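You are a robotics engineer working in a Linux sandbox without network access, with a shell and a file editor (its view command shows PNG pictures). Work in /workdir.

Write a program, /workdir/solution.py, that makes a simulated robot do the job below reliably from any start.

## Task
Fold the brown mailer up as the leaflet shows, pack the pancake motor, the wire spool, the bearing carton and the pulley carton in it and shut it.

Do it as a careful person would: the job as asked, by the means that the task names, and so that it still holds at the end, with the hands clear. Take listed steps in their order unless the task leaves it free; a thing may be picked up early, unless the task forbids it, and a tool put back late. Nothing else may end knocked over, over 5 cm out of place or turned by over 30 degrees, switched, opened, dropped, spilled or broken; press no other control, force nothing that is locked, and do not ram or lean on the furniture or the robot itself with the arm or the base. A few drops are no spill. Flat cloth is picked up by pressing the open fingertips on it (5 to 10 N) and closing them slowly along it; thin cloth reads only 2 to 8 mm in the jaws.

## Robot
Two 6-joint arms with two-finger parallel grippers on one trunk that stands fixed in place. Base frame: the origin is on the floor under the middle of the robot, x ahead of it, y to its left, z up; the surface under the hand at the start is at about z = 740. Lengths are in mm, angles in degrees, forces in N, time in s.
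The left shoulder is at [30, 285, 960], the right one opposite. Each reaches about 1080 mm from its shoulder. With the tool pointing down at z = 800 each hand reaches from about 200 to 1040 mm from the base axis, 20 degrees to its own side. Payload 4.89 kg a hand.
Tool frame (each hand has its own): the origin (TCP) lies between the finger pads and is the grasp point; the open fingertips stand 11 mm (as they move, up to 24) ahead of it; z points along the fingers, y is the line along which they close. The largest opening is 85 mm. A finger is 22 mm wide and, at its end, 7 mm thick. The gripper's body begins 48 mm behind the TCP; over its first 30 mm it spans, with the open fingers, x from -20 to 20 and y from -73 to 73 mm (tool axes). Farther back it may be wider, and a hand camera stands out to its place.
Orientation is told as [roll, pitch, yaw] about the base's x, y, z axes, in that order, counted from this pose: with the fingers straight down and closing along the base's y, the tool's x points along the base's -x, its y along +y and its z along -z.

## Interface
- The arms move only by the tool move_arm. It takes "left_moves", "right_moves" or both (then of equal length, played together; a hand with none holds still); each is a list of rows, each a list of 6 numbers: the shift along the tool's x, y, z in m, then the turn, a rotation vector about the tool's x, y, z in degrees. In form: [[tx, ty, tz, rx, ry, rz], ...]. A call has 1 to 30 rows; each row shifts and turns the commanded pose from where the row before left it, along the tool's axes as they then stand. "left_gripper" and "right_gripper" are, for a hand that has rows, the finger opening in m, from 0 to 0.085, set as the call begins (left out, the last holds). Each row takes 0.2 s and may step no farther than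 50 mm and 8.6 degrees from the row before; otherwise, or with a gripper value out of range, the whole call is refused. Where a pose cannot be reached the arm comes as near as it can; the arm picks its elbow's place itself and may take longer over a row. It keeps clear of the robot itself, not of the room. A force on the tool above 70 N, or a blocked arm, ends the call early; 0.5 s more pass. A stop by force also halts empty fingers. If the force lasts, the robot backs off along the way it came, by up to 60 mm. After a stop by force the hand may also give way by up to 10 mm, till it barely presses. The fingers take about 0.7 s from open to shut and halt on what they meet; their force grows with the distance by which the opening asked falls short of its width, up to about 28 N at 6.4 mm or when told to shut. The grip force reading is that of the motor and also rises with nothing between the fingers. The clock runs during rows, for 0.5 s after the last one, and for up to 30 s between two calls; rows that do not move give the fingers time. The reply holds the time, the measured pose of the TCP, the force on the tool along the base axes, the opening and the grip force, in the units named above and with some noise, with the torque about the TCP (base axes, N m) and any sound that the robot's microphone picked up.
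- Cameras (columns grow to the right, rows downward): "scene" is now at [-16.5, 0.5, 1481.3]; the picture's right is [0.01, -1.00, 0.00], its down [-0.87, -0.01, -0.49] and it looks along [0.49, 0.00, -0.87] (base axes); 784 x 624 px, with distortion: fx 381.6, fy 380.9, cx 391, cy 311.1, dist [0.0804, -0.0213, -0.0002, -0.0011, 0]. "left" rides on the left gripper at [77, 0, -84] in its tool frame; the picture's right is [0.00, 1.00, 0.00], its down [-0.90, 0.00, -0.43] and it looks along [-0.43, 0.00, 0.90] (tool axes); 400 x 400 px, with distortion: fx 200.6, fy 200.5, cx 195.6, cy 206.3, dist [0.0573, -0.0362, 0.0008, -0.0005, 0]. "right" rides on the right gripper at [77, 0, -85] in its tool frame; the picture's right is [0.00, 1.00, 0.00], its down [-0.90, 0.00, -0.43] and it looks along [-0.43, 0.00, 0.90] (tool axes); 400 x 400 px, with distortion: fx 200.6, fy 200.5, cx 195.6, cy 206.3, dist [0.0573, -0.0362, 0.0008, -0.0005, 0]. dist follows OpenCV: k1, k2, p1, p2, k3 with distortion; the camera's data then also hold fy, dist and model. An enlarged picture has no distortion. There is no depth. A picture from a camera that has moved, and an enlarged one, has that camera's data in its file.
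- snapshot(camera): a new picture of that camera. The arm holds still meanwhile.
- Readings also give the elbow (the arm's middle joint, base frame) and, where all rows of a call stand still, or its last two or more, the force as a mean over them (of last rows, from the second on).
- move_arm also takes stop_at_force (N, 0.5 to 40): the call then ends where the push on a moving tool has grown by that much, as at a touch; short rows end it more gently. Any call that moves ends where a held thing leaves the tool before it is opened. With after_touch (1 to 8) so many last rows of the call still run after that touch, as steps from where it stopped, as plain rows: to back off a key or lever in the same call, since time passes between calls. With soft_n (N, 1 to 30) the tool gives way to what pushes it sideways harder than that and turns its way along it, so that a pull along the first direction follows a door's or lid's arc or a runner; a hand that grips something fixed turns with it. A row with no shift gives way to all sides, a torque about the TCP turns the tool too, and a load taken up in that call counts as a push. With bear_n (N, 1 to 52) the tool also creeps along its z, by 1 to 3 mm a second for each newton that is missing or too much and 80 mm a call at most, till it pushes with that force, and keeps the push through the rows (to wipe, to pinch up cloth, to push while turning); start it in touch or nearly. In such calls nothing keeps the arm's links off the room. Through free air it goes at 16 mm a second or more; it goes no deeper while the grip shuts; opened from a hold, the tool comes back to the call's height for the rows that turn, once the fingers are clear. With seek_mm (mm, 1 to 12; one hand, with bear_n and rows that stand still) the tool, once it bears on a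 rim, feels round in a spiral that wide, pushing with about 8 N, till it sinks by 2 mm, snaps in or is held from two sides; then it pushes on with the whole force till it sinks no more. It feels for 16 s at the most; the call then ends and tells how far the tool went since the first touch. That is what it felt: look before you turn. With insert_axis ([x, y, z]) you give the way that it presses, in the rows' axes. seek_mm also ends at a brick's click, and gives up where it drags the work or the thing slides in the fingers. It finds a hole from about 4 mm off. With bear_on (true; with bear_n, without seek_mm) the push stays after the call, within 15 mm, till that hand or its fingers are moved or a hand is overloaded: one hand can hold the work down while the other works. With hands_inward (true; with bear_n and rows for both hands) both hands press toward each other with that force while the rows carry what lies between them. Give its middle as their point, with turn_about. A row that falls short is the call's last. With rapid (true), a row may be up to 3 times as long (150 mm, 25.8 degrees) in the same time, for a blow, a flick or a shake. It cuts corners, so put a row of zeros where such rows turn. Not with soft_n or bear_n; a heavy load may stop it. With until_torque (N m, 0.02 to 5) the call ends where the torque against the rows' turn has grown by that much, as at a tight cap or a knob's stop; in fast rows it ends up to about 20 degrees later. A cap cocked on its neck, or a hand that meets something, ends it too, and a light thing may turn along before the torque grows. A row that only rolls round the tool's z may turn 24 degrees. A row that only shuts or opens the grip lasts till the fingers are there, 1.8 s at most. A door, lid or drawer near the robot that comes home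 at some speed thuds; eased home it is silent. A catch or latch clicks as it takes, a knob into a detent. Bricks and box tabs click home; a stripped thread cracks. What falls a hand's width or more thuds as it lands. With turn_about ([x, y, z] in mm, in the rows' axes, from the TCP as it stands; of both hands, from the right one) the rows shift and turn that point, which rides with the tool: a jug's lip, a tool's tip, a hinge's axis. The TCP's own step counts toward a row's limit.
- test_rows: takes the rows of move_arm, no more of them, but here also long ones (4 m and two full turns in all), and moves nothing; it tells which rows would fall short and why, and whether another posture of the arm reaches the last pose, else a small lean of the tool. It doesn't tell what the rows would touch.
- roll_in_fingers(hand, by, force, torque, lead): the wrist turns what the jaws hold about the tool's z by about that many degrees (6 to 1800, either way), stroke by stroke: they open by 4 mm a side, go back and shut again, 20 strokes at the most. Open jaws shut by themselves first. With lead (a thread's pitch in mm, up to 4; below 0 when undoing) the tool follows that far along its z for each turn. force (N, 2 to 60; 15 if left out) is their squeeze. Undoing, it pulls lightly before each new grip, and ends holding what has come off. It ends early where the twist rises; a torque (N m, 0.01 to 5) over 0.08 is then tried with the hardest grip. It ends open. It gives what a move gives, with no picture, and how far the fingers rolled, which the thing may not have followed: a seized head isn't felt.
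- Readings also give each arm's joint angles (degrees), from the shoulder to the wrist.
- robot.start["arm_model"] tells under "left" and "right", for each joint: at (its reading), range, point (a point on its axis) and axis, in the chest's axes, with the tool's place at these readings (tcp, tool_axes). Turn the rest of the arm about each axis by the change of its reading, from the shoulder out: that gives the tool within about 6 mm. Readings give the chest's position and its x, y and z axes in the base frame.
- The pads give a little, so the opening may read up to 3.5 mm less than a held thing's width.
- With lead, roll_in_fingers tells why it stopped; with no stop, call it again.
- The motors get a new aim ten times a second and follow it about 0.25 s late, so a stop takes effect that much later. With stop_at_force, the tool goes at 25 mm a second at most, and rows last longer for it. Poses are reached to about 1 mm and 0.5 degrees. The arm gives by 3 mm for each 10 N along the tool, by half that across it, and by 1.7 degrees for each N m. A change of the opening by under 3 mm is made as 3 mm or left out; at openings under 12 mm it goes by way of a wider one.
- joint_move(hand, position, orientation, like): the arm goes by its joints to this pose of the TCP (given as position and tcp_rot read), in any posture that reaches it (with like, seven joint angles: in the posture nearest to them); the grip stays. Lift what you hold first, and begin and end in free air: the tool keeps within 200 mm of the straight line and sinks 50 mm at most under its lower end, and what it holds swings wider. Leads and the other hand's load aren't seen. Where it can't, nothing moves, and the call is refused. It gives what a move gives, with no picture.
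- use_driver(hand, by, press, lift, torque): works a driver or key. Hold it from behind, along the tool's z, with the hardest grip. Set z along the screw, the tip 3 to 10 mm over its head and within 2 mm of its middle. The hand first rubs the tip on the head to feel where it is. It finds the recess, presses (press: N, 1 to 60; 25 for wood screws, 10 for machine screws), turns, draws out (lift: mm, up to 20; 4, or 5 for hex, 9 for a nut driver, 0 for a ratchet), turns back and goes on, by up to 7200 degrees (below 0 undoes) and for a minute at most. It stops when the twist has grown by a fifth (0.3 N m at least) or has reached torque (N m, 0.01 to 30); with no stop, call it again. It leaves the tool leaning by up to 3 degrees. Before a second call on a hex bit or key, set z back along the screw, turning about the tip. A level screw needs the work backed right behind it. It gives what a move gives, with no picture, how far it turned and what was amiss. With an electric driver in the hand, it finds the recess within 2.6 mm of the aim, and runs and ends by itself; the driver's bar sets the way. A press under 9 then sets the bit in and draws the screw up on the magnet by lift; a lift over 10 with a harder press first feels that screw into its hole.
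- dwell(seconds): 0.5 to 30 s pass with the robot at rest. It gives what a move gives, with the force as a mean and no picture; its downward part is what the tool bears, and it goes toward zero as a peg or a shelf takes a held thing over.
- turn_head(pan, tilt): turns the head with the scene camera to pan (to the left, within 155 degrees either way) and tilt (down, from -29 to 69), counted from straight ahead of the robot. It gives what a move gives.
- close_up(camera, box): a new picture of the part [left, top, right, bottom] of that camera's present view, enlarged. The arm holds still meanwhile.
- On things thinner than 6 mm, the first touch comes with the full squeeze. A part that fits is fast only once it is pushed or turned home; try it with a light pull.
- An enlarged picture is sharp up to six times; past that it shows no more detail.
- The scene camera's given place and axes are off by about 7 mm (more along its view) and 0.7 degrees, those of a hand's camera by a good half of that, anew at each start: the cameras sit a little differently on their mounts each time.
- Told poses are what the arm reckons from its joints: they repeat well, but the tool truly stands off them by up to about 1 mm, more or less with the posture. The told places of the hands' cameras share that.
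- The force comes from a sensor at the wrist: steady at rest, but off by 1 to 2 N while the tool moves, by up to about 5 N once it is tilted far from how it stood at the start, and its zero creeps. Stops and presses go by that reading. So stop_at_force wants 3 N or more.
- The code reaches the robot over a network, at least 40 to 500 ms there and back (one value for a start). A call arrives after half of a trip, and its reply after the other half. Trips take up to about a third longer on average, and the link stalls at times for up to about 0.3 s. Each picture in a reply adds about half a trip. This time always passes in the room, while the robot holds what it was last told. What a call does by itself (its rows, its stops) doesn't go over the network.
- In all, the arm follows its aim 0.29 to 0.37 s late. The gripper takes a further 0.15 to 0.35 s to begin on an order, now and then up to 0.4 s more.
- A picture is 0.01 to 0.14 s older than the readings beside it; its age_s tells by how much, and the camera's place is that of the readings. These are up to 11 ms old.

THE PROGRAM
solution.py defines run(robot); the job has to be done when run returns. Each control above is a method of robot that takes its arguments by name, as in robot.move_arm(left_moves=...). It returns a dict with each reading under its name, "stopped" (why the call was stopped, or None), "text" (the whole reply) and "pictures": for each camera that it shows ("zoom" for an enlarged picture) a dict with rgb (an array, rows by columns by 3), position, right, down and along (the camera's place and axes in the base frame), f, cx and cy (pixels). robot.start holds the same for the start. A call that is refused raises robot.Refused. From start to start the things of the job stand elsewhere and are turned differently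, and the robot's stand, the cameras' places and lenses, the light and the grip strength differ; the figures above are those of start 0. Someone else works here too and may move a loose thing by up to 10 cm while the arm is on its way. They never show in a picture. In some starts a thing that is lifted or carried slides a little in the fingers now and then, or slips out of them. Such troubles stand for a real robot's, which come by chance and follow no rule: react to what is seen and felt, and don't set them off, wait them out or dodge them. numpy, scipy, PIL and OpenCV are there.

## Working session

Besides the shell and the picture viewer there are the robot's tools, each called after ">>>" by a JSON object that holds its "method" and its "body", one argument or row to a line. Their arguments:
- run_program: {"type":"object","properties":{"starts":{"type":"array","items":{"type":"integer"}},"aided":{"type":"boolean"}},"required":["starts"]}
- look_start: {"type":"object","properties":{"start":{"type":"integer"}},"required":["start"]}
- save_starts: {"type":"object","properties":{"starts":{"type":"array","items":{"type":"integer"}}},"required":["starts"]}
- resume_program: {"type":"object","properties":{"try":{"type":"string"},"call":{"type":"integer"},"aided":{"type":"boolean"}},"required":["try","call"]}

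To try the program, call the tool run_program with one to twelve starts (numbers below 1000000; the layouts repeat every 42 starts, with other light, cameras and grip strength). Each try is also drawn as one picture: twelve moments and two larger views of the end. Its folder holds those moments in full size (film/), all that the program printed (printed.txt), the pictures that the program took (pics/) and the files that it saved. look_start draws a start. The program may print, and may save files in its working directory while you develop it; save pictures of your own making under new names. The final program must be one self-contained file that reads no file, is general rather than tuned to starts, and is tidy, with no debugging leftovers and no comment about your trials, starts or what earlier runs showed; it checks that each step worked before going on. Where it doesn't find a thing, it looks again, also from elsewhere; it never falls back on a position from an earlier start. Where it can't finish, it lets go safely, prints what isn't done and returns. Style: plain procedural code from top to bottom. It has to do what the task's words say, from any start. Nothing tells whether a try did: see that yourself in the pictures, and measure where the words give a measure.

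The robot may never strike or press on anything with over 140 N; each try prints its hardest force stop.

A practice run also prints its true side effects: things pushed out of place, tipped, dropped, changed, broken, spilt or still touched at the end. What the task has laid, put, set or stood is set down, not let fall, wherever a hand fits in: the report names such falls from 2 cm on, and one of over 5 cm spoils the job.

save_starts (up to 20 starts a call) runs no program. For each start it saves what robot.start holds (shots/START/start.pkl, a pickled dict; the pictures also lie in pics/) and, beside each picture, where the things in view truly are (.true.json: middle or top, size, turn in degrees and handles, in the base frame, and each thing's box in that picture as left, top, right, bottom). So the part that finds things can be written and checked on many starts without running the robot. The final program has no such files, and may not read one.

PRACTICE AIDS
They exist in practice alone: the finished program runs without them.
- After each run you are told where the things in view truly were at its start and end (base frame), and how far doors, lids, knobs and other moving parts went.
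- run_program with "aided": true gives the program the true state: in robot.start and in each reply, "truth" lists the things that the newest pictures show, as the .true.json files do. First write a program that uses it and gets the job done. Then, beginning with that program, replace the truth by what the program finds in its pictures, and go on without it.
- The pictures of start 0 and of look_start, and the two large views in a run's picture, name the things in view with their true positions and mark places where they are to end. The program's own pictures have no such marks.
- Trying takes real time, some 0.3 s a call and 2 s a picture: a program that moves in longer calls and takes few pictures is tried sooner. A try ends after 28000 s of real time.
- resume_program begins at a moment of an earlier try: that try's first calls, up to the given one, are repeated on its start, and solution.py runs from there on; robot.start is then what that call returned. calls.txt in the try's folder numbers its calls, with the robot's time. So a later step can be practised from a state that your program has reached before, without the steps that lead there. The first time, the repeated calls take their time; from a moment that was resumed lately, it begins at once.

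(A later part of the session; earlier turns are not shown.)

>>> {"method": "resume_program", "body": {
  "try": "020_start0",
  "call": 31,
  "aided": true
}}

```text
start 0: the program ran to its end; ended at 265 s after 114 calls; force stops 0; side effects: mailer is still touched; picture: runs/021_start0/film.png
truly, at the start (base frame, mm): brown mailer middle [360.0, 152.0, 741.0], turned -83.0 degrees; pancake motor middle [409.0, -132.0, 764.0], turned -97.0 degrees; brown mailer inside top [364.0, 153.0, 743.0], turned -83.0 degrees; wire spool middle [400.0, -207.0, 758.0], turned -97.0 degrees; bearing carton middle [326.0, -122.0, 758.0], turned -97.0 degrees; pulley carton middle [317.0, -197.0, 759.0], turned -97.0 degrees; mailer leaflet middle [758.0, 172.0, 873.0], turned -88.0 degrees; brown mailer tuck flap middle [607.0, 184.0, 741.0], turned to -0.0 degrees (shut 90.0, open 0.0); brown mailer lid middle [528.0, 174.0, 741.0], turned to -0.0 degrees (shut 90.0, open 0.0); brown mailer right lid wing middle [542.0, 71.0, 741.0], turned to 0.0 degrees (shut 90.0, open 0.0); brown mailer left lid wing middle [516.0, 276.0, 741.0], turned to 0.0 degrees (shut 90.0, open 0.0); brown mailer back wall middle [445.0, 163.0, 741.0], turned to -0.0 degrees (shut 90.0, open 0.0); brown mailer right back ear middle [458.0, 49.0, 741.0], turned to 0.0 degrees (shut 90.0, open 0.0); brown mailer left back ear middle [429.0, 277.0, 741.0], turned to 0.0 degrees (shut 90.0, open 0.0); brown mailer right outer wall middle [375.0, 31.0, 741.0], turned to -0.0 degrees (shut 90.0, open 0.0); brown mailer left outer wall middle [344.0, 274.0, 741.0], turned to -0.0 degrees (shut 90.0, open 0.0)
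truly, at the end (base frame, mm): brown mailer middle [458.0, 207.0, 741.0], turned -91.0 degrees; pancake motor middle [409.0, -132.0, 764.0], turned -97.0 degrees; brown mailer inside top [462.0, 207.0, 743.0], turned -91.0 degrees; wire spool middle [400.0, -207.0, 758.0], turned -97.0 degrees; bearing carton middle [326.0, -122.0, 758.0], turned -97.0 degrees; pulley carton middle [317.0, -197.0, 759.0], turned -97.0 degrees; brown mailer left front ear middle [426.0, 297.0, 770.0], turned to 91.1 degrees (shut 90.0, open 0.0); brown mailer left back ear middle [495.0, 298.0, 773.0], turned to 86.5 degrees (shut 90.0, open 0.0); brown mailer front wall middle [400.0, 208.0, 770.0], turned to 87.3 degrees (shut 90.0, open 0.0); brown mailer left outer wall middle [459.0, 330.0, 742.0], turned to 0.1 degrees (shut 90.0, open 0.0); brown mailer back wall middle [518.0, 206.0, 770.0], turned to 81.3 degrees (shut 90.0, open 0.0); brown mailer right lid wing middle [549.0, 103.0, 848.0], turned to 1.3 degrees (shut 90.0, open 0.0); brown mailer right back ear middle [493.0, 115.0, 773.0], turned to 86.6 degrees (shut 90.0, open 0.0); brown mailer right front ear middle [424.0, 117.0, 770.0], turned to 88.8 degrees (shut 90.0, open 0.0); brown mailer left wall top middle [459.0, 362.0, 742.0], turned to -0.0 degrees (shut 90.0, open 0.0); brown mailer right outer wall middle [456.0, 85.0, 742.0], turned to 1.1 degrees (shut 90.0, open 0.0)
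truly, parts that move: brown mailer tuck flap turns from 90 (shut) to 0 (open) degrees: -0 at the start, -12 to 89.7 on the way, 4.7 at the end; brown mailer lid turns from 90 (shut) to 0 (open) degrees: -0 at the start, -48.1 to 41 on the way, -20.8 at the end; brown mailer right lid wing turns from 90 (shut) to 0 (open) degrees: 0 at the start, -0.8 to 1.3 on the way, 1.3 at the end; brown mailer left lid wing turns from 90 (shut) to 0 (open) degrees: 0 at the start, 0 to 0.2 on the way, 0.2 at the end; brown mailer back wall turns from 90 (shut) to 0 (open) degrees: -0 at the start, -0 to 159.8 on the way, 81.3 at the end; brown mailer right back ear turns from 90 (shut) to 0 (open) degrees: 0 at the start, -68.5 to 148.3 on the way, 86.6 at the end; brown mailer left back ear turns from 90 (shut) to 0 (open) degrees: 0 at the start, -68.5 to 149.5 on the way, 86.5 at the end; brown mailer right outer wall turns from 90 (shut) to 0 (open) degrees: -0 at the start, -0 to 14.8 on the way, 1.1 at the end

43 [  1.4   3.4 -10.8]
66 [  2.2   3.2 -10.5]
89 [ 2.6  2.9 -9.9]
SNAP l  M[-1.  1.  1.] -89/0 BW=62 FW=90 L=41 LFE=-44 RFE=-44 TF=-12
== back
 t=112 |l [-4.4 25.5 30.9] e7.2 F[ 2.   9.9 15. ] o0 |r [ 8.5 -7.9  5.8] e14.0 F[ 7.7 -5.9 33.2] o0
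SNAP l  M[-2.  1.  1.] -89/0 BW=139 FW=90 L=-46 LBE=-7 LFE=-44 RBE=-7 RFE=-44
SNAP l free M[-2. -1.  1.] -89/0 BW=143 FW=90 L=-22 LBE=-14 RBE=-14 TF=4
BW t=122 |l [-4.1 16.1 21.5] e13.1 F[-3.2  6.5 36.6] o0
SNAP l  M[ -2. -12.   1.] -89/0 BW=148 FW=90 L=-21 LBE=-22 RBE=-22 TF=5
SNAP l  M[ -2. -20.   1.] -90/0 BW=90 L=-20 RBE=-32 RFE=-44 TF=5
== carry2
SNAP r  M[ -2. -20.   1.] -90/0 BW=90 FW=90 L=-20 RBE=-32 RFE=-44 TF=5
pinch t=141 |r [ 35.  -55.7  27.5] e0.9 F[ 0.4 -0.  -0.3] o3
== earsL
hold t=154 |r [38.9  1.6  4.5] e16.8 F[ 9.6 -8.1 36.2] o0
155 t=163 |l [-60.6  28.8  18.6] e1.9 F[-2.9  0.8  1.1] o0
SNAP l  M[-1.  1.  1.] -90/0 BW=82 FW=90 LBE=149 LFE=-43 RBE=-32 RFE=-43
155 t=177 |l [-61.1 -31.1  18.4] e1.3 F[-1.1  1.2  0.9] o0
SNAP l  M[-2.  2.  1.] -90/0 BW=82 FW=86 LBE=87 LFE=158 RBE=-32 RFE=-43
== earsR
hold t=195 |l [-44.4  -1.    4.8] e12.9 F[-1.1 -7.6 36.4] o0
155 t=202 |r [60.3 31.4 18. ] e0.8 F[ 4.1 -0.2 -1.6] o0
SNAP r  M[-3.  1.  1.] -90/0 BW=81 FW=86 LBE=86 LFE=91 RBE=148 RFE=-43
155 t=215 |r [ 60.7 -28.3  17.9] e1.4 F[ 0.8  0.6 -0.6] o0
SNAP r  M[-2.  2.  1.] -90/0 BW=81 FW=87 LBE=86 LFE=91 RBE=87 RFE=153
SEE ears M[-2.  2.  1.] -90/0 BW=81 FW=86 L=-21 LBE=86 LFE=91
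== sideR
117.2 8.6
10 [6.9 1.  1.5]
20 [4.7 0.3 1.1]
30 [ 3.6 -0.6  0.1]
42 [-0.2  0.9  0.5]
SNAP r  M[0. 0. 1.] -91/0 BW=81 FW=86 LBE=86 LFE=91 RBE=87 RFE=89
SNAP r  M[0. 0. 1.] -91/0 BW=81 FW=86 LBE=86 LFE=91 RBE=87 RFE=89
up t=242 |r [52.3  0.8 97.4] e1.1 F[ 0.4 -0.  -0.2] o61
SNAP r  M[0. 0. 1.] -91/0 BW=81 FW=86 L=-21 LBE=86 LFE=91 RBE=87 RFE=89
SNAP r  M[0. 0. 1.] -91/0 BW=81 FW=86 L=-21 LBE=86 LFE=91 RBE=87 RFE=89
== rollR
 t=254 |r [80.9  1.1 53.1] e1.1 F[ 1.   0.4 -1.7] o36
SNAP r  M[0. 0. 1.] -91/0 BW=81 FW=86 LBE=86 LFE=91 RBE=87 RFE=89
 t=256 |r [80.8  1.2 31.4] e1.4 F[-0.2  0.1  0.4] o36
SNAP r  M[0. 0. 1.] -91/0 BW=81 FW=86 LBE=86 LFE=91 RBE=87 RFE=89
 t=258 |r [88.8  0.8 25.4] e3.9 F[-0.4 -3.   8.7] o3
SNAP r  M[0. 0. 1.] -91/0 BW=81 FW=86 LBE=86 LFE=91 RBE=92 RFE=92
 t=259 |r [88.7  1.2 24.4] e6.8 F[-0.2 -3.7 15.6] o3
SNAP r  M[0. 0. 1.] -91/0 BW=81 FW=87 LBE=86 LFE=91 RBE=92 RFE=92
SNAP r  M[0. 1. 1.] -91/0 BW=81 FW=87 LBE=86 LFE=91 RBE=87 RFE=89
SEE side M[0. 1. 1.] -91/0 BW=81 FW=87 LBE=86 LFE=91 RBE=87 RFE=89
== fin
```

```bash
cd /workdir; head -32 runs/021_start0/printed.txt
```

```text
== tuck
hold t=63 |r [ 29.2 137.    5.9] e15.1 F[10.5 -7.8 33.4] o0
 lift 0:r48.5 N8.4 T0.7 | 10:r47.5 N7.7 T3.2 | 20:r46.2 N8.8 T4.9 | 30:r45.3 N9.6 T5.8 | 40:r44.6 N8.4 T5.2
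bite t=79 |l [-15.3 214.4  36.3] e2.6 F[-0.4  4.9  1.8] o61
pinch t=80 |l [-14.5 224.5  26.6] e5.3 F[ 0.8 -0.5 10.8] o3
hold t=88 |r [ 9.9 -8.6  5.7] e14.0 F[13.9 -5.4 34. ] o0
== pull
20 [ 1.3  9.3 -9.1]
43 [  1.4   3.4 -10.8]
66 [  2.2   3.2 -10.5]
89 [ 2.6  2.9 -9.9]
SNAP l  M[-1.  1.  1.] -89/0 BW=62 FW=90 L=41 LFE=-44 RFE=-44 TF=-12
== back
 t=112 |l [-4.4 25.5 30.9] e7.2 F[ 2.   9.9 15. ] o0 |r [ 8.5 -7.9  5.8] e14.0 F[ 7.7 -5.9 33.2] o0
SNAP l  M[-2.  1.  1.] -89/0 BW=139 FW=90 L=-46 LBE=-7 LFE=-44 RBE=-7 RFE=-44
SNAP l free M[-2. -1.  1.] -89/0 BW=143 FW=90 L=-22 LBE=-14 RBE=-14 TF=4
BW t=122 |l [-4.1 16.1 21.5] e13.1 F[-3.2  6.5 36.6] o0
SNAP l  M[ -2. -12.   1.] -89/0 BW=148 FW=90 L=-21 LBE=-22 RBE=-22 TF=5
SNAP l  M[ -2. -20.   1.] -90/0 BW=90 L=-20 RBE=-32 RFE=-44 TF=5
== carry2
SNAP r  M[ -2. -20.   1.] -90/0 BW=90 FW=90 L=-20 RBE=-32 RFE=-44 TF=5
pinch t=141 |r [ 35.  -55.7  27.5] e0.9 F[ 0.4 -0.  -0.3] o3
== earsL
hold t=154 |r [38.9  1.6  4.5] e16.8 F[ 9.6 -8.1 36.2] o0
155 t=163 |l [-60.6  28.8  18.6] e1.9 F[-2.9  0.8  1.1] o0
SNAP l  M[-1.  1.  1.] -90/0 BW=82 FW=90 LBE=149 LFE=-43 RBE=-32 RFE=-43
155 t=177 |l [-61.1 -31.1  18.4] e1.3 F[-1.1  1.2  0.9] o0
SNAP l  M[-2.  2.  1.] -90/0 BW=82 FW=86 LBE=87 LFE=158 RBE=-32 RFE=-43
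== earsR
hold t=195 |l [-44.4  -1.    4.8] e12.9 F[-1.1 -7.6 36.4] o0
155 t=202 |r [60.3 31.4 18. ] e0.8 F[ 4.1 -0.2 -1.6] o0
SNAP r  M[-3.  1.  1.] -90/0 BW=81 FW=86 LBE=86 LFE=91 RBE=148 RFE=-43
```

```bash
cd /workdir && ls && cat lib.py
```

```text
e1.py
e2.py
e3.py
e4.py
e5.py
f1.py
f2.py
g1.py
g2.py
lib.py
mk.py
mk.sh
mock.py
pics
runs
sheet.py
shots
solution.py
start0
tmp
import numpy as np
from scipy.spatial.transform import Rotation as Rot
np.set_printoptions(suppress=True, precision=1, linewidth=200)
HANDS = ('left', 'right')
S = {}


def vec(*x):
    return np.array(x, float)


def rz(deg):
    return Rot.from_euler('z', deg, degrees=True).as_matrix()


def cs(deg):
    return vec(np.cos(np.radians(deg)), np.sin(np.radians(deg)))


def attitude(p):
    """Tool axes of a pose (x, y, z, heading of the camera side, lean to x, lean to y)."""
    return Rot.from_rotvec([-p[5], p[4], 0], degrees=True).as_matrix() @ rz(p[3]) @ np.diag([1., -1., -1.])


def measured(hand, near=None):
    r = S['reply']
    R = Rot.from_euler('xyz', r[hand + '_tcp_rot'], degrees=True).as_matrix() @ np.diag([-1., 1., -1.])
    up = -R[:, 2]
    lean = up[:2] / max(np.hypot(*up[:2]), 1e-9) * np.degrees(np.arccos(np.clip(up[2], -1, 1)))
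    x = Rot.from_rotvec([lean[1], -lean[0], 0], degrees=True).apply(R[:, 0])
    near = S['cmd'][hand][3] if near is None else near
    heading = near + (np.degrees(np.arctan2(x[1], x[0])) - near + 180) % 360 - 180
    return vec(*r[hand + '_position'], heading, *lean)


def init(robot):
    S.update(robot=robot, reply=robot.start, frame=vec(0, 0, 740, -90))
    S['cmd'] = {h: measured(h, -180) for h in HANDS}
    S['open'] = {h: float(robot.start[h + '_opening']) for h in HANDS}


def tip(opening):
    """How far the fingertips stand ahead of the TCP."""
    return np.sqrt(57.5 ** 2 - (opening / 2 - 5.7) ** 2) - 33.2


def world(p):
    return S['frame'][:3] + np.asarray(p, float) @ rz(S['frame'][3]).T


def local(p):
    return (np.asarray(p, float) - S['frame'][:3]) @ rz(S['frame'][3])


def at(point, cam, lean=(0, 0), off=(0, 0, 24)):
    """Pose that puts the tool point `off` at a point of the mailer frame."""
    yaw = S['frame'][3]
    pose = vec(0, 0, 0, cam + yaw, *(cs(lean[0] + yaw) * lean[1]))
    pose[:3] = world(point) - attitude(pose) @ vec(*off)
    return pose


def where(hand, off=(0, 0, 24)):
    p = measured(hand)
    return local(p[:3] + attitude(p) @ vec(*off))


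def force(hand):
    return vec(*S['reply'][hand + '_contact_force']) @ rz(S['frame'][3])


def shifted(hand, d):
    return S['cmd'][hand] + vec(*(rz(S['frame'][3]) @ vec(*d)), 0, 0, 0)


def row(a, b):
    Ra = attitude(a)
    return [*map(float, Ra.T @ (b[:3] - a[:3]) / 1000), *map(float, Rot.from_matrix(Ra.T @ attitude(b)).as_rotvec(degrees=True))]


def go(paths, grip=None, step=45., wait=0, **options):
    grip = grip or {}
    paths = {h: np.atleast_2d(paths.get(h, S['cmd'][h])) for h in HANDS if h in paths or h in grip}
    poses = {h: [S['cmd'][h]] for h in paths}
    for i in range(max(map(len, paths.values()))):
        legs = {h: (poses[h][-1], p[min(i, len(p) - 1)]) for h, p in paths.items()}
        n = max(max(np.linalg.norm((b - a)[:3]) / step, np.linalg.norm((b - a)[3:]) / 8.2) for a, b in legs.values())
        n = max(1, int(np.ceil(n - 1e-6)))
        for h, (a, b) in legs.items():
            poses[h] += [a + (b - a) * k / n for k in range(1, n + 1)]
    for h in poses:
        poses[h] += poses[h][-1:] * wait
    for h, opening in grip.items():
        options[h + '_gripper'] = opening / 1000
        S['open'][h] = opening
    i = 0
    while i < len(poses[h]) - 1:
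        part = {h: [S['cmd'][h], *p[i + 1:i + 31]] for h, p in poses.items()}
        r = S['reply'] = S['robot'].move_arm(**{h + '_moves': [row(a, b) for a, b in zip(p, p[1:])] for h, p in part.items()}, **options)
        extra = [l for l in r['text'].split('\n') if not l.startswith(('left_', 'right_', 'time_s', 'chest', 'head', 'left joints', 'right joints'))]
        extra = [e for e in extra if not e.startswith('stops so far')]
        if extra: print('   !!', r['time_s'], [e[:160] for e in extra])
        if r['stopped']:
            S['cmd'].update({h: measured(h) for h in part})
            return False
        S['cmd'].update({h: p[-1] for h, p in part.items()})
        i += 30
    return True


def project(c, P):
    P = np.asarray(P, float) - c['position']
    x, y = P @ c['right'] / (P @ c['along']), P @ c['down'] / (P @ c['along'])
    if 'dist' in c:
        k1, k2, p1, p2, k3 = c['dist']; r2 = x * x + y * y; g = 1 + k1 * r2 + k2 * r2 ** 2 + k3 * r2 ** 3
        x, y = x * g + 2 * p1 * x * y + p2 * (r2 + 2 * x * x), y * g + p1 * (r2 + 2 * y * y) + 2 * p2 * x * y
    return np.stack([x * c['f'] + c['cx'], y * c.get('fy', c['f']) + c['cy']], -1)

# ---- dev helpers
import pickle
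def rep(tag='', hands=HANDS):
    r = S['reply']; s = f"{tag} t={r['time_s']:.0f}"
    for h in hands:
        e = np.linalg.norm((measured(h) - S['cmd'][h])[:3])
        s += f" |{h[0]} {where(h, (0, 0, tip(r[h + '_opening'])))} e{e:.1f} F{force(h)} o{r[h + '_opening']:.0f}"
    print(s)
def angles(r):
    d = {''.join(w[0] for w in t['name'].replace('brown mailer ', '').split()).upper(): t['now'] for t in r.get('truth', []) if 'now' in t}
    m = [t for t in r.get('truth', []) if t['name'] == 'brown mailer']
    s = f"M{local(m[0]['centre'])} {m[0]['yaw']:.0f}/{m[0]['tilt']} " if m else ''
    return s + ' '.join(f'{k}={v:.0f}' for k, v in sorted(d.items()) if abs(v) > 1.5)
def see(tag='', c=(0, 30, 30), half=200):
    if 'scene' not in S:
        S['scene'] = {k: v for k, v in (S['robot'].start['pictures'].get('scene') or S['robot'].snapshot(camera='scene')['pictures']['scene']).items() if k != 'rgb'}
    cam = S['scene']; P = world(c)
    q = project(cam, P); k = half * cam['f'] / ((P - cam['position']) @ cam['along'])
    r = S['robot'].close_up(camera='scene', box=[int(q[0] - k), int(q[1] - .8 * k), int(q[0] + k), int(q[1] + .8 * k)])
    print('SEE', tag, angles(r)); return r
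def snap(h, tag=''):
    r = S['robot'].snapshot(camera=h); print('SNAP', h[0], tag, angles(r)); return r
def truthframe(r):
    T = {t['name']: t for t in r['truth']}
    if 'brown mailer' not in T: print('no mailer truth'); return
    m = T['brown mailer']; S['frame'] = vec(m['centre'][0], m['centre'][1], 740, m['yaw'])
def mark(name):
    st = {k: v for k, v in S.items() if k not in ('robot', 'reply')}
    pickle.dump((S['reply']['time_s'], st), open(f'mark_{name}.pkl', 'wb'))
def steps(robot, seq):
    init(robot)
    names = [n for n, f in seq]; i = 0
    if RESUME:
        S.update(pickle.loads(RESUME[1])[1]); i = names.index(RESUME[0])
    for n, f in seq[i:]:
        go({'left': S['cmd']['left']}); mark(n); print('==', n)
        f()
```

```bash
cd /workdir && cat g2.py && cat mk.py && cat mock.py && cat sheet.py
```

```text
MOCK=False
L,R='left','right'
HOME=vec(305,205,740,-90)
def dwell(t): S['reply']=S['robot'].dwell(seconds=t)
def lowest(cam,lean):
    Rm=rz(-S['frame'][3])@attitude(at((0,0,0),cam,lean))
    return min((Rm@(x,y,z))[2] for x in(-11,11) for y,z in((-6.5,0),(6.5,0),(13,-6),(-13,-6)))
def hold(hand,point,cam,lean,newton=38,above=100):
    p=vec(*point,3-lowest(cam,lean))
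    go({hand:[at(p+(0,0,above),cam,lean),at(p+(0,0,6),cam,lean)]},{hand:0}); zero=force(hand)
    c,s=cs(lean[1]); d=-vec(*(cs(lean[0])*s*c*.13),.3*c*c+.17*s*s)
    go({hand:at(p+d*newton,cam,lean)},step=5)
    for _ in range(2):
        miss=newton-(force(hand)-zero)[2]
        if miss<5 or MOCK: break
        go({hand:shifted(hand,d*miss)},step=5)
    rep('hold',[hand])
def park(*hands):
    go({h:shifted(h,(0,0,max(0,150-where(h)[2]))) for h in hands})
    go({h:at(*{L:((-230,0,230),-180),R:((260,0,230),0)}[h]) for h in hands})
def arc(hinge,out,a,r,t=0,side=0):
    """point at radius r, angle a over the table, t behind the card's middle"""
    c,s=cs(a); o=cs(out)
    return vec(*(vec(*hinge)+o*(r*c+t*s)+cs(out+90)*side),1.5+r*s-t*c)
def lift(hand,hinge,out,length,cam,top=40,pre=3.5,opening=60,want=12,pinch=True):
    lean=(out,4.5); off=(0,opening/2*np.sign(cs(cam-90)@cs(out)),tip(opening))
    P=lambda a,r,t=2,down=0:at(arc(hinge,out,a,r,t)-(0,0,down),cam,lean,off)
    go({hand:[P(0,length+8,-70),P(0,length+8,-5)]},{hand:opening}); zero=force(hand)
    go({hand:[P(0,length+3,2.3),P(0,length-pre,2.)]},step=3)
    r=length-pre; a=0; log=[]
    while True:
        f=force(hand)-zero; N=f[:2]@cs(out)*cs(a)[0]+f[2]*cs(a)[1]; T=f[:2]@cs(out)*cs(a)[1]-f[2]*cs(a)[0]
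        log.append(f'{a}:r{r:.1f} N{N:.1f} T{T:.1f}')
        if a>=top or (a and N<2 and not MOCK): break
        r+=np.clip((N-want)/3.5,-2,2); a+=10
        go({hand:[P(a-5,r),P(a,r)]},step=5)
    print(' lift',' | '.join(log))
    go({hand:[P(a,length+6),P(a/2,length+10),P(0,length+8,0)]},step=20)
    go({hand:[P(12,length-3,1.5,9)]+[P(a,length-3,1.5,9) for a in(24,36,48,60)]+[P(70,length-3,1.5,15)]},step=9); rep('bite',[hand])
    if pinch: go({hand:at((*hinge,21.5),cam)},{hand:0},step=6,wait=2); rep('pinch',[hand])
    else: go({hand:[P(45,length,1.5,9),P(20,length+10,1.5,0),P(20,length+10,1.5,-50)]},step=30)
def moved(pose,d): return pose+vec(*(rz(S['frame'][3])@vec(*d)),0,0,0)
def pusher(hinge,out,length,cam,a,lean=None):
    lean=lean or (out,0); off=(0,-6.5*np.sign(cs(cam-90)@cs(out)),24)
    p=arc(hinge,out,a,length,1.5)-(0,0,min(12,length*cs(a)[1]-4)) if a<=90 else arc(hinge,out,a,length-12,1.5)
    return at(p,cam,lean,off)
def s_front():
    truthframe(S['robot'].start)
    hold(L,(-25,20),-180,(110,25))
    lift(R,(35,-56.5),-90,58,0,pinch=False)
    P=lambda a:pusher((50,-56.5),-90,58,0,a)
    go({R:[moved(P(28),(0,-14,50)),moved(P(28),(0,-14,0))]},{R:0})
    go({R:[P(a) for a in np.linspace(28,174,13)]},step=14); rep('FW',[R]); snap(R); dwell(5)
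    go({R:[P(150),P(125),P(100),P(80),moved(P(80),(0,-5,60))]}); go({L:shifted(L,(0,0,100))}); park(L)
def carry(hand,u,cam,goal):
    go({hand:at((u,-56.5,110),cam)},{hand:40}); truthframe(snap(hand))
    go({hand:at((u,-56.5,28),cam)})
    go({},{hand:0},wait=3); rep('pinch',[hand])
    go({hand:shifted(hand,(0,0,2))})
    S['frame']=goal.copy()
    go({hand:[at((u,-56.5,30),cam),at((u,-56.5,28),cam)]},step=20)
    go({},{hand:40},wait=2); go({hand:shifted(hand,(0,0,80))})
def s_carry(): carry(R,32,0,HOME)
def s_tuck():
    hold(R,(30,135),0,(-50,27))
    lift(L,(-15,224),90,52,-180)
    go({R:[shifted(R,(0,0,50)),at((10,20,80),-60,(-75,20))]})
    hold(R,(10,-10),-90,(-75,18),above=40)
def s_pull():
    zero=force(L)
    T=lambda a:at(arc((-15,56.5),90,a,167.5-4.5*min(1,a/25))+(0,0,20),-180)
    for a in range(20,91,23):
        go({L:[T(a-12),T(a)]},step=15); print(a,force(L)-zero)
    snap(L); dwell(2)
    go({L:[T(70),T(50)]},step=25); go({},{L:60},wait=2); go({L:shifted(L,(0,0,45))})
def s_back():
    cam=-180; off=(0,-6.5*np.sign(cs(cam-90)@cs(90)),24)
    P=lambda v,w,lean:at((-5,v,w),cam,(90,lean),off)
    go({L:[P(215,195,10),P(205,130,30),P(150,55,48),P(112,28,48)]},{L:0})
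    A=lambda a:P(*arc((0,56.5),90,a,49,1.5)[1:],48)
    go({L:[A(a) for a in (*range(38,111,12),120,130,140,146)]},step=12); rep(); snap(L); dwell(2)
    go({R:[shifted(R,(3,-10,40)),shifted(R,(40,-25,90)),at((200,-20,170),-60,(-30,10))]},step=20); snap(L,'free')
    B=lambda a,lean:at(arc((-5,56.5),90,a,46,1.5),cam,(90,lean))
    go({L:[B(150,38),B(160,28),B(172,20)]},step=6); rep('BW',[L]); snap(L); dwell(5)
    go({L:[B(150,35),B(130,45),A(100),A(75),P(150,60,45),P(190,110,40)]},step=25); snap(L)
def s_carry2():
    go({L:at((-120,170,220),-150,(120,25)),R:at((35,-50,130),0)})
    carry(R,35,0,vec(455,205,740,-90))
TIPS=np.array([(x,y,z) for x in(-11,11) for y,z in((-6.5,0),(6.5,0),(13,-6),(-13,-6))])
def ear(hand,su,sv,top=155):
    def P(e,up=0):
        d=vec(su*cs(e)[0],-sv*cs(e)[1],0); n=vec(-su*cs(e)[1],-sv*cs(e)[0],0)
        ln=vec(su*(np.interp(e,(-60,20),(54,45)) if sv>0 else 30),sv*np.interp(e,(0,150),(4,-16))); lean=(np.degrees(np.arctan2(ln[1],ln[0])),np.hypot(*ln))
        Rm=rz(-S['frame'][3])@attitude(at((0,0,0),-90,lean))
        h=(TIPS@Rm.T@n).max(); w=np.interp(e,(0,60),(14,18))
        return at(vec(su*90,sv*57.5,w)+38*d-(1.5+h)*n,-90,lean,(0,0,24+up))
    go({hand:[P(-62,110 if sv<0 else 70),P(-62)]},{hand:0})
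    go({hand:[P(e) for e in np.linspace(-50,top,15)]},step=14); rep(top,[hand]); snap(hand); dwell(4)
    go({hand:[P(e) for e in (130,105,80,65)]+[P(65,110)]},step=25)
def s_earsL():
    hold(R,(40,0),0,(0,10))
    go({L:at((-220,110,120),-110,(170,45))})
    ear(L,-1,1); ear(L,-1,-1)
    go({R:shifted(R,(0,0,110)),L:shifted(L,(0,0,40))})
def s_earsR():
    go({R:at((220,100,120),-90,(0,45)),L:at((-60,0,130),-180,(180,10))})
    hold(L,(-45,0),-180,(180,14))
    ear(R,1,1); ear(R,1,-1); truthframe(see('ears',(0,20,40),170))
def side(hand,su):
    out=90-90*su; cam=-90; hinge=(su*93.3,0); length=120.2; opening=60
    lean=(out,4.5); off=(0,opening/2*np.sign(cs(cam-90)@cs(out)),tip(opening))
    P=lambda a,r,t=2,down=0:at(arc(hinge,out,a,r,t)-(0,0,down),cam,lean,off)
    go({hand:[P(0,length+8,-70),P(0,length+8,-5)]},{hand:opening}); zero=force(hand)
    r=length-3
    go({hand:[P(0,length+3,2.3),P(0,r,2.)]},step=3)
    for _ in range(3):
        N=(force(hand)-zero)[:2]@cs(out); print(r,N)
        if abs(N-9)<2 or MOCK: break
        r+=np.clip((N-9)/3.5,-2.5,2.5); go({hand:P(0,r)},step=3)
    for a in (10,20,30,42):
        go({hand:[P(a-5,r-1.5*min(1,(a-5)/10)),P(a,r-1.5)]},step=6); print(a,force(hand)-zero)
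    snap(hand)
    go({hand:[P(42,r+10),P(25,r+14),P(6,r+12)]},step=25); snap(hand)
    go({hand:[P(9,r+4,1.5,10)]+[P(a,r-1.5,1.5,10) for a in range(14,60,9)]+[P(70,r-3,1.5,14),P(82,r-3,1.5,18),P(96,r-3,1.5,20)]},step=12); rep('up',[hand]); snap(hand); dwell(2)
    go({hand:[P(75,r-3,1.5,12),P(55,r+4,1.5,0),P(55,r+25,1.5,0)]},step=25); snap(hand)
def roll(hand,su):
    out=90-90*su; cam=-90; o=36
    off=(0,-(o/2+6.5)*np.sign(cs(cam-90)@cs(out)),tip(o))
    P=lambda u,w,lean:at((su*u,0,w),cam,(out,lean),off)
    go({hand:[P(190,135,20),P(185,72,20)]},{hand:o})
    go({hand:[P(160,74,20),P(135,83,20),P(112,91,20),P(92,93,20),P(75,88,20),P(63,76,20),P(58,62,20)]},step=12); rep('',[hand]); snap(hand)
    go({hand:[P(56,48,10),P(57,32,0)]},step=8); rep('',[hand]); snap(hand)
    go({hand:at((su*90,0,22),cam)},{hand:0},step=5,wait=3); rep('',[hand]); snap(hand)
    go({hand:shifted(hand,(0,0,-4))},step=2); rep('',[hand]); snap(hand)
    go({},{hand:50},wait=2); go({hand:shifted(hand,(0,0,80))}); snap(hand); see('side',(0,20,40),170)
def run(robot):
    steps(robot,[('front',s_front),('carry',s_carry),('tuck',s_tuck),('pull',s_pull),('back',s_back),('carry2',s_carry2),('earsL',s_earsL),('earsR',s_earsR),('sideR',lambda:side(R,1)),('rollR',lambda:roll(R,1)),('fin',lambda:0)])
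#!/usr/bin/env python3
"""mk.py file.py [run mark] : builds solution.py; with run+mark prints the resume call"""
import sys,glob,pickle,re
src=open('/workdir/lib.py').read()+'\n'+''.join(open('/workdir/'+f).read()+'\n' for f in sys.argv[1].split(','))
res='RESUME = None\n'
if len(sys.argv)>2:
    d=glob.glob(f'/workdir/runs/{int(sys.argv[2]):03d}_*')[0]
    b=open(f'{d}/mark_{sys.argv[3]}.pkl','rb').read();t=pickle.loads(b)[0]
    L=[l.split() for l in open(d+'/calls.txt') if l[0].isdigit()]
    c=min((l for l in L if l[3]=='move_arm'),key=lambda l:abs(float(l[1])-t))
    print('resume',d.split('/')[-1],'call',c[0],'t',t,c[1])
    res=f'RESUME = ({sys.argv[3]!r}, {b!r})\n'
open('/workdir/solution.py','w').write(res+src)
"""Kinematic stand-in: checks joint limits, reach and arm-arm clearance of solution.py"""
import numpy as np,pickle,sys,json,os
from scipy.spatial.transform import Rotation as Rot
IDX=[0,1,3,4,5,6]
class Arm:
    def __init__(s,m):
        s.q0=np.array(m['at'])[IDX];s.rng=np.array(m['range'])[IDX];s.P=np.array(m['point'])[IDX]+[0,0,960];s.A=np.array(m['axis'])[IDX];s.A/=np.linalg.norm(s.A,axis=1)[:,None]
        s.t=np.array(m['tcp'])+[0,0,960];s.R=Rot.from_matrix(np.array(m['tool_axes']).T).as_matrix();s.q=s.q0.copy()
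    def fk(s,q):
        R=np.eye(3);t=np.zeros(3);P=[];A=[]
        for i in range(6):
            P.append(R@s.P[i]+t);A.append(R@s.A[i])
            Q=Rot.from_rotvec(s.A[i]*np.radians(q[i]-s.q0[i])).as_matrix();t=t+R@(s.P[i]-Q@s.P[i]);R=R@Q
        return R@s.t+t,R@s.R,np.array(P),np.array(A)
    def ik(s,p,R):
        for k in range(25):
            t,Q,P,A=s.fk(s.q);e=np.r_[p-t,200*Rot.from_matrix(R@Q.T).as_rotvec()]
            if np.linalg.norm(e)<.2:break
            J=np.r_[np.cross(A,t-P).T,200*A.T];s.q=s.q+np.degrees(J.T@np.linalg.solve(J@J.T+25*np.eye(6),e))
        return np.linalg.norm(e)
    def spheres(s,o):
        t,R,P,A=s.fk(s.q);out=[]
        def cap(a,b,r,n):
            for k in np.linspace(0,1,max(2,int(np.linalg.norm(b-a)/r*1.5))):out.append((*(a+(b-a)*k),r,n))
        cap(P[1],P[2]+A[1]*((P[1]-P[2])@A[1]),60,0);cap(P[2],P[3],48,1)
        d=(P[4]-P[3])/np.linalg.norm(P[4]-P[3]);cap(P[3]-d*20,P[4],45,2)
        w=P[5]-R[:,2]*100;d=(w-P[4])/100;cap(P[4]-d*20,w,45,3);cap(w-R[:,2]*20,t-R[:,2]*100,42,4)
        cap(t+R@[77,-5,-95],t+R@[77,5,-95],28,5)
        tp=np.sqrt(57.5**2-(o/2-5.7)**2)-33.2
        for g in(-1,1):
            for x in(-5,5):cap(t+R@[x,g*(o/2+5),tp-6],t+R@[x,g*(o/2+7),tp-40],7,6)
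            cap(t+R@[0,g*(o/2+20),tp-50],t+R@[0,g*(50+o/8),-64-o/10+o/3.5],15,6);cap(t+R@[0,g*(o/2+7),tp-48],t+R@[0,g*15,-80],19,6)
        return np.array(out)
NAMES=['upper','fore','w1','w2','body','cam','finger']
class Robot:
    class Refused(Exception):pass
    def __init__(s,n=0):
        s.start=pickle.load(open(f'/workdir/shots/{n}/start.pkl','rb'));s.start['truth']=json.load(open(f'/workdir/shots/{n}/pics/000_scene.true.json'))['things']
        s.arm={h:Arm(s.start['arm_model'][h]) for h in('left','right')};s.cmd={h:a.fk(a.q)[:2] for h,a in s.arm.items()};s.o={'left':85,'right':85};s.t=0;s.n=0;s.check=None
    def reply(s):
        r={'stopped':None,'text':'time_s','time_s':s.t,'pictures':s.start['pictures'],'truth':[]}
        for h,a in s.arm.items():
            p,R=s.cmd[h];r[h+'_position']=list(p);r[h+'_tcp_rot']=list(Rot.from_matrix(R@np.diag([-1,1,-1])).as_euler('xyz',degrees=True));r[h+'_contact_force']=[0,0,0];r[h+'_torque']=[0,0,0];r[h+'_opening']=s.o[h];r[h+'_grasp_force']=0
            r[h+'_joint angles']=list(np.insert(a.q,2,0))
        return r
    def move_arm(s,**k):
        s.n+=1;bad={};n=len(k.get('left_moves') or k['right_moves'])
        for h in s.arm:
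            if h+'_gripper' in k:s.o[h]=k[h+'_gripper']*1000
        near=(1e9,)
        for i in range(n):
            for h,a in s.arm.items():
                if h+'_moves' not in k:continue
                w=np.array(k[h+'_moves'][i]);p,R=s.cmd[h]
                assert np.linalg.norm(w[:3])<=.05 and np.linalg.norm(w[3:])<=8.6,w
                s.cmd[h]=p+R@w[:3]*1000,R@Rot.from_rotvec(w[3:],degrees=True).as_matrix()
                q=a.q.copy();e=a.ik(*s.cmd[h])
                if e>1:bad[h+' reach']=round(e)
                if np.abs(a.q-q).max()>25:bad[h+' fast']=round(np.abs(a.q-q).max())
                for j in range(6):
                    if not a.rng[j,0]+4<a.q[j]<a.rng[j,1]-4:bad[f'{h} j{j}']=round(a.q[j])
                if not 15<abs(a.q[4])<165:bad[h+' wrist singular']=round(a.q[4])
            L,Q=(s.arm[h].spheres(s.o[h]) for h in('left','right'))
            D=np.linalg.norm(L[:,None,:3]-Q[None,:,:3],axis=2)-L[:,None,3]-Q[None,:,3];a,b=np.unravel_index(D.argmin(),D.shape)
            near=min(near,(round(D.min()),NAMES[int(L[a,4])],NAMES[int(Q[b,4])],i))
            for h,Z in(('left',L),('right',Q)):
                z=Z[Z[:,4]<6];m=(z[:,2]-z[:,3]-740).min()
                if m<10:bad[h+' table']=round(m)
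                z=Z[Z[:,4]>0];m=(np.hypot(z[:,0],z[:,1])-z[:,3]-45).min()
                if m<15:bad[h+' trunk']=round(m)
                a=Z[Z[:,4]==0];b=Z[Z[:,4]>=3];m=(np.linalg.norm(a[:,None,:3]-b[None,:,:3],axis=2)-a[:,None,3]-b[None,:,3]).min()
                if m<15:bad[h+' self']=round(m)
                z=Z[(Z[:,2]-Z[:,3]<1005)&(Z[:,1]>-60)&(Z[:,1]<420)]
                if len(z):
                    m=((650+(np.minimum(z[:,2],1005)-740)*.45-z[:,0])*.91-z[:,3]).min()
                    if m<10:bad[h+' leaflet']=round(m)
        if near[0]<20:bad['arms']=near
        s.t+=n*.2+.8
        if bad:print('   MOCK call',s.n,'t',round(s.t),bad)
        return s.reply()
    def dwell(s,seconds):s.t+=seconds;return s.reply()
    def snapshot(s,**k):return s.reply()
    close_up=snapshot
if __name__=='__main__':
    src=open('/workdir/solution.py').read();os.chdir('/workdir/tmp');g={};exec(src,g);g['RESUME']=None
    for n in('rep','see','snap'):g[n]=lambda *a,**k:{'truth':[]}
    g['MOCK']=True
    r=Robot(int(sys.argv[1]) if len(sys.argv)>1 else 0);g['run'](r);print('total time',round(r.t),'calls',r.n)
import sys,glob,os
from PIL import Image,ImageDraw
# usage: sheet.py run [first last] -> tmp/s.png
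run=sys.argv[1]
d=sorted(glob.glob(f'/workdir/runs/{int(run):03d}_*'))[0] if run.isdigit() else run
fs=[f for f in sorted(glob.glob(d+'/pics/*.png')) if not os.path.basename(f).startswith('000')]
if len(sys.argv)>2: fs=eval('fs['+sys.argv[2]+']') if ':' in sys.argv[2] else [fs[int(i)] for i in sys.argv[2].split(',')]
cols=int(sys.argv[3]) if len(sys.argv)>3 else 3
w=1260//cols if len(fs)>1 else 784;h=int(w*.8)
cols=min(cols,len(fs))
W=Image.new('RGB',(w*cols,h*((len(fs)+cols-1)//cols)))
for i,f in enumerate(fs):
    im=Image.open(f).convert('RGB');k=min(w/im.width,h/im.height);im=im.resize((int(im.width*k),int(im.height*k)),Image.LANCZOS).point(lambda v:min(255,int(255*(v/255)**.75)))
    ImageDraw.Draw(im).text((3,3),os.path.basename(f),fill=(255,255,0));W.paste(im,((i%cols)*w,(i//cols)*h))
W.save('/workdir/tmp/s.png');print(len(fs))
```

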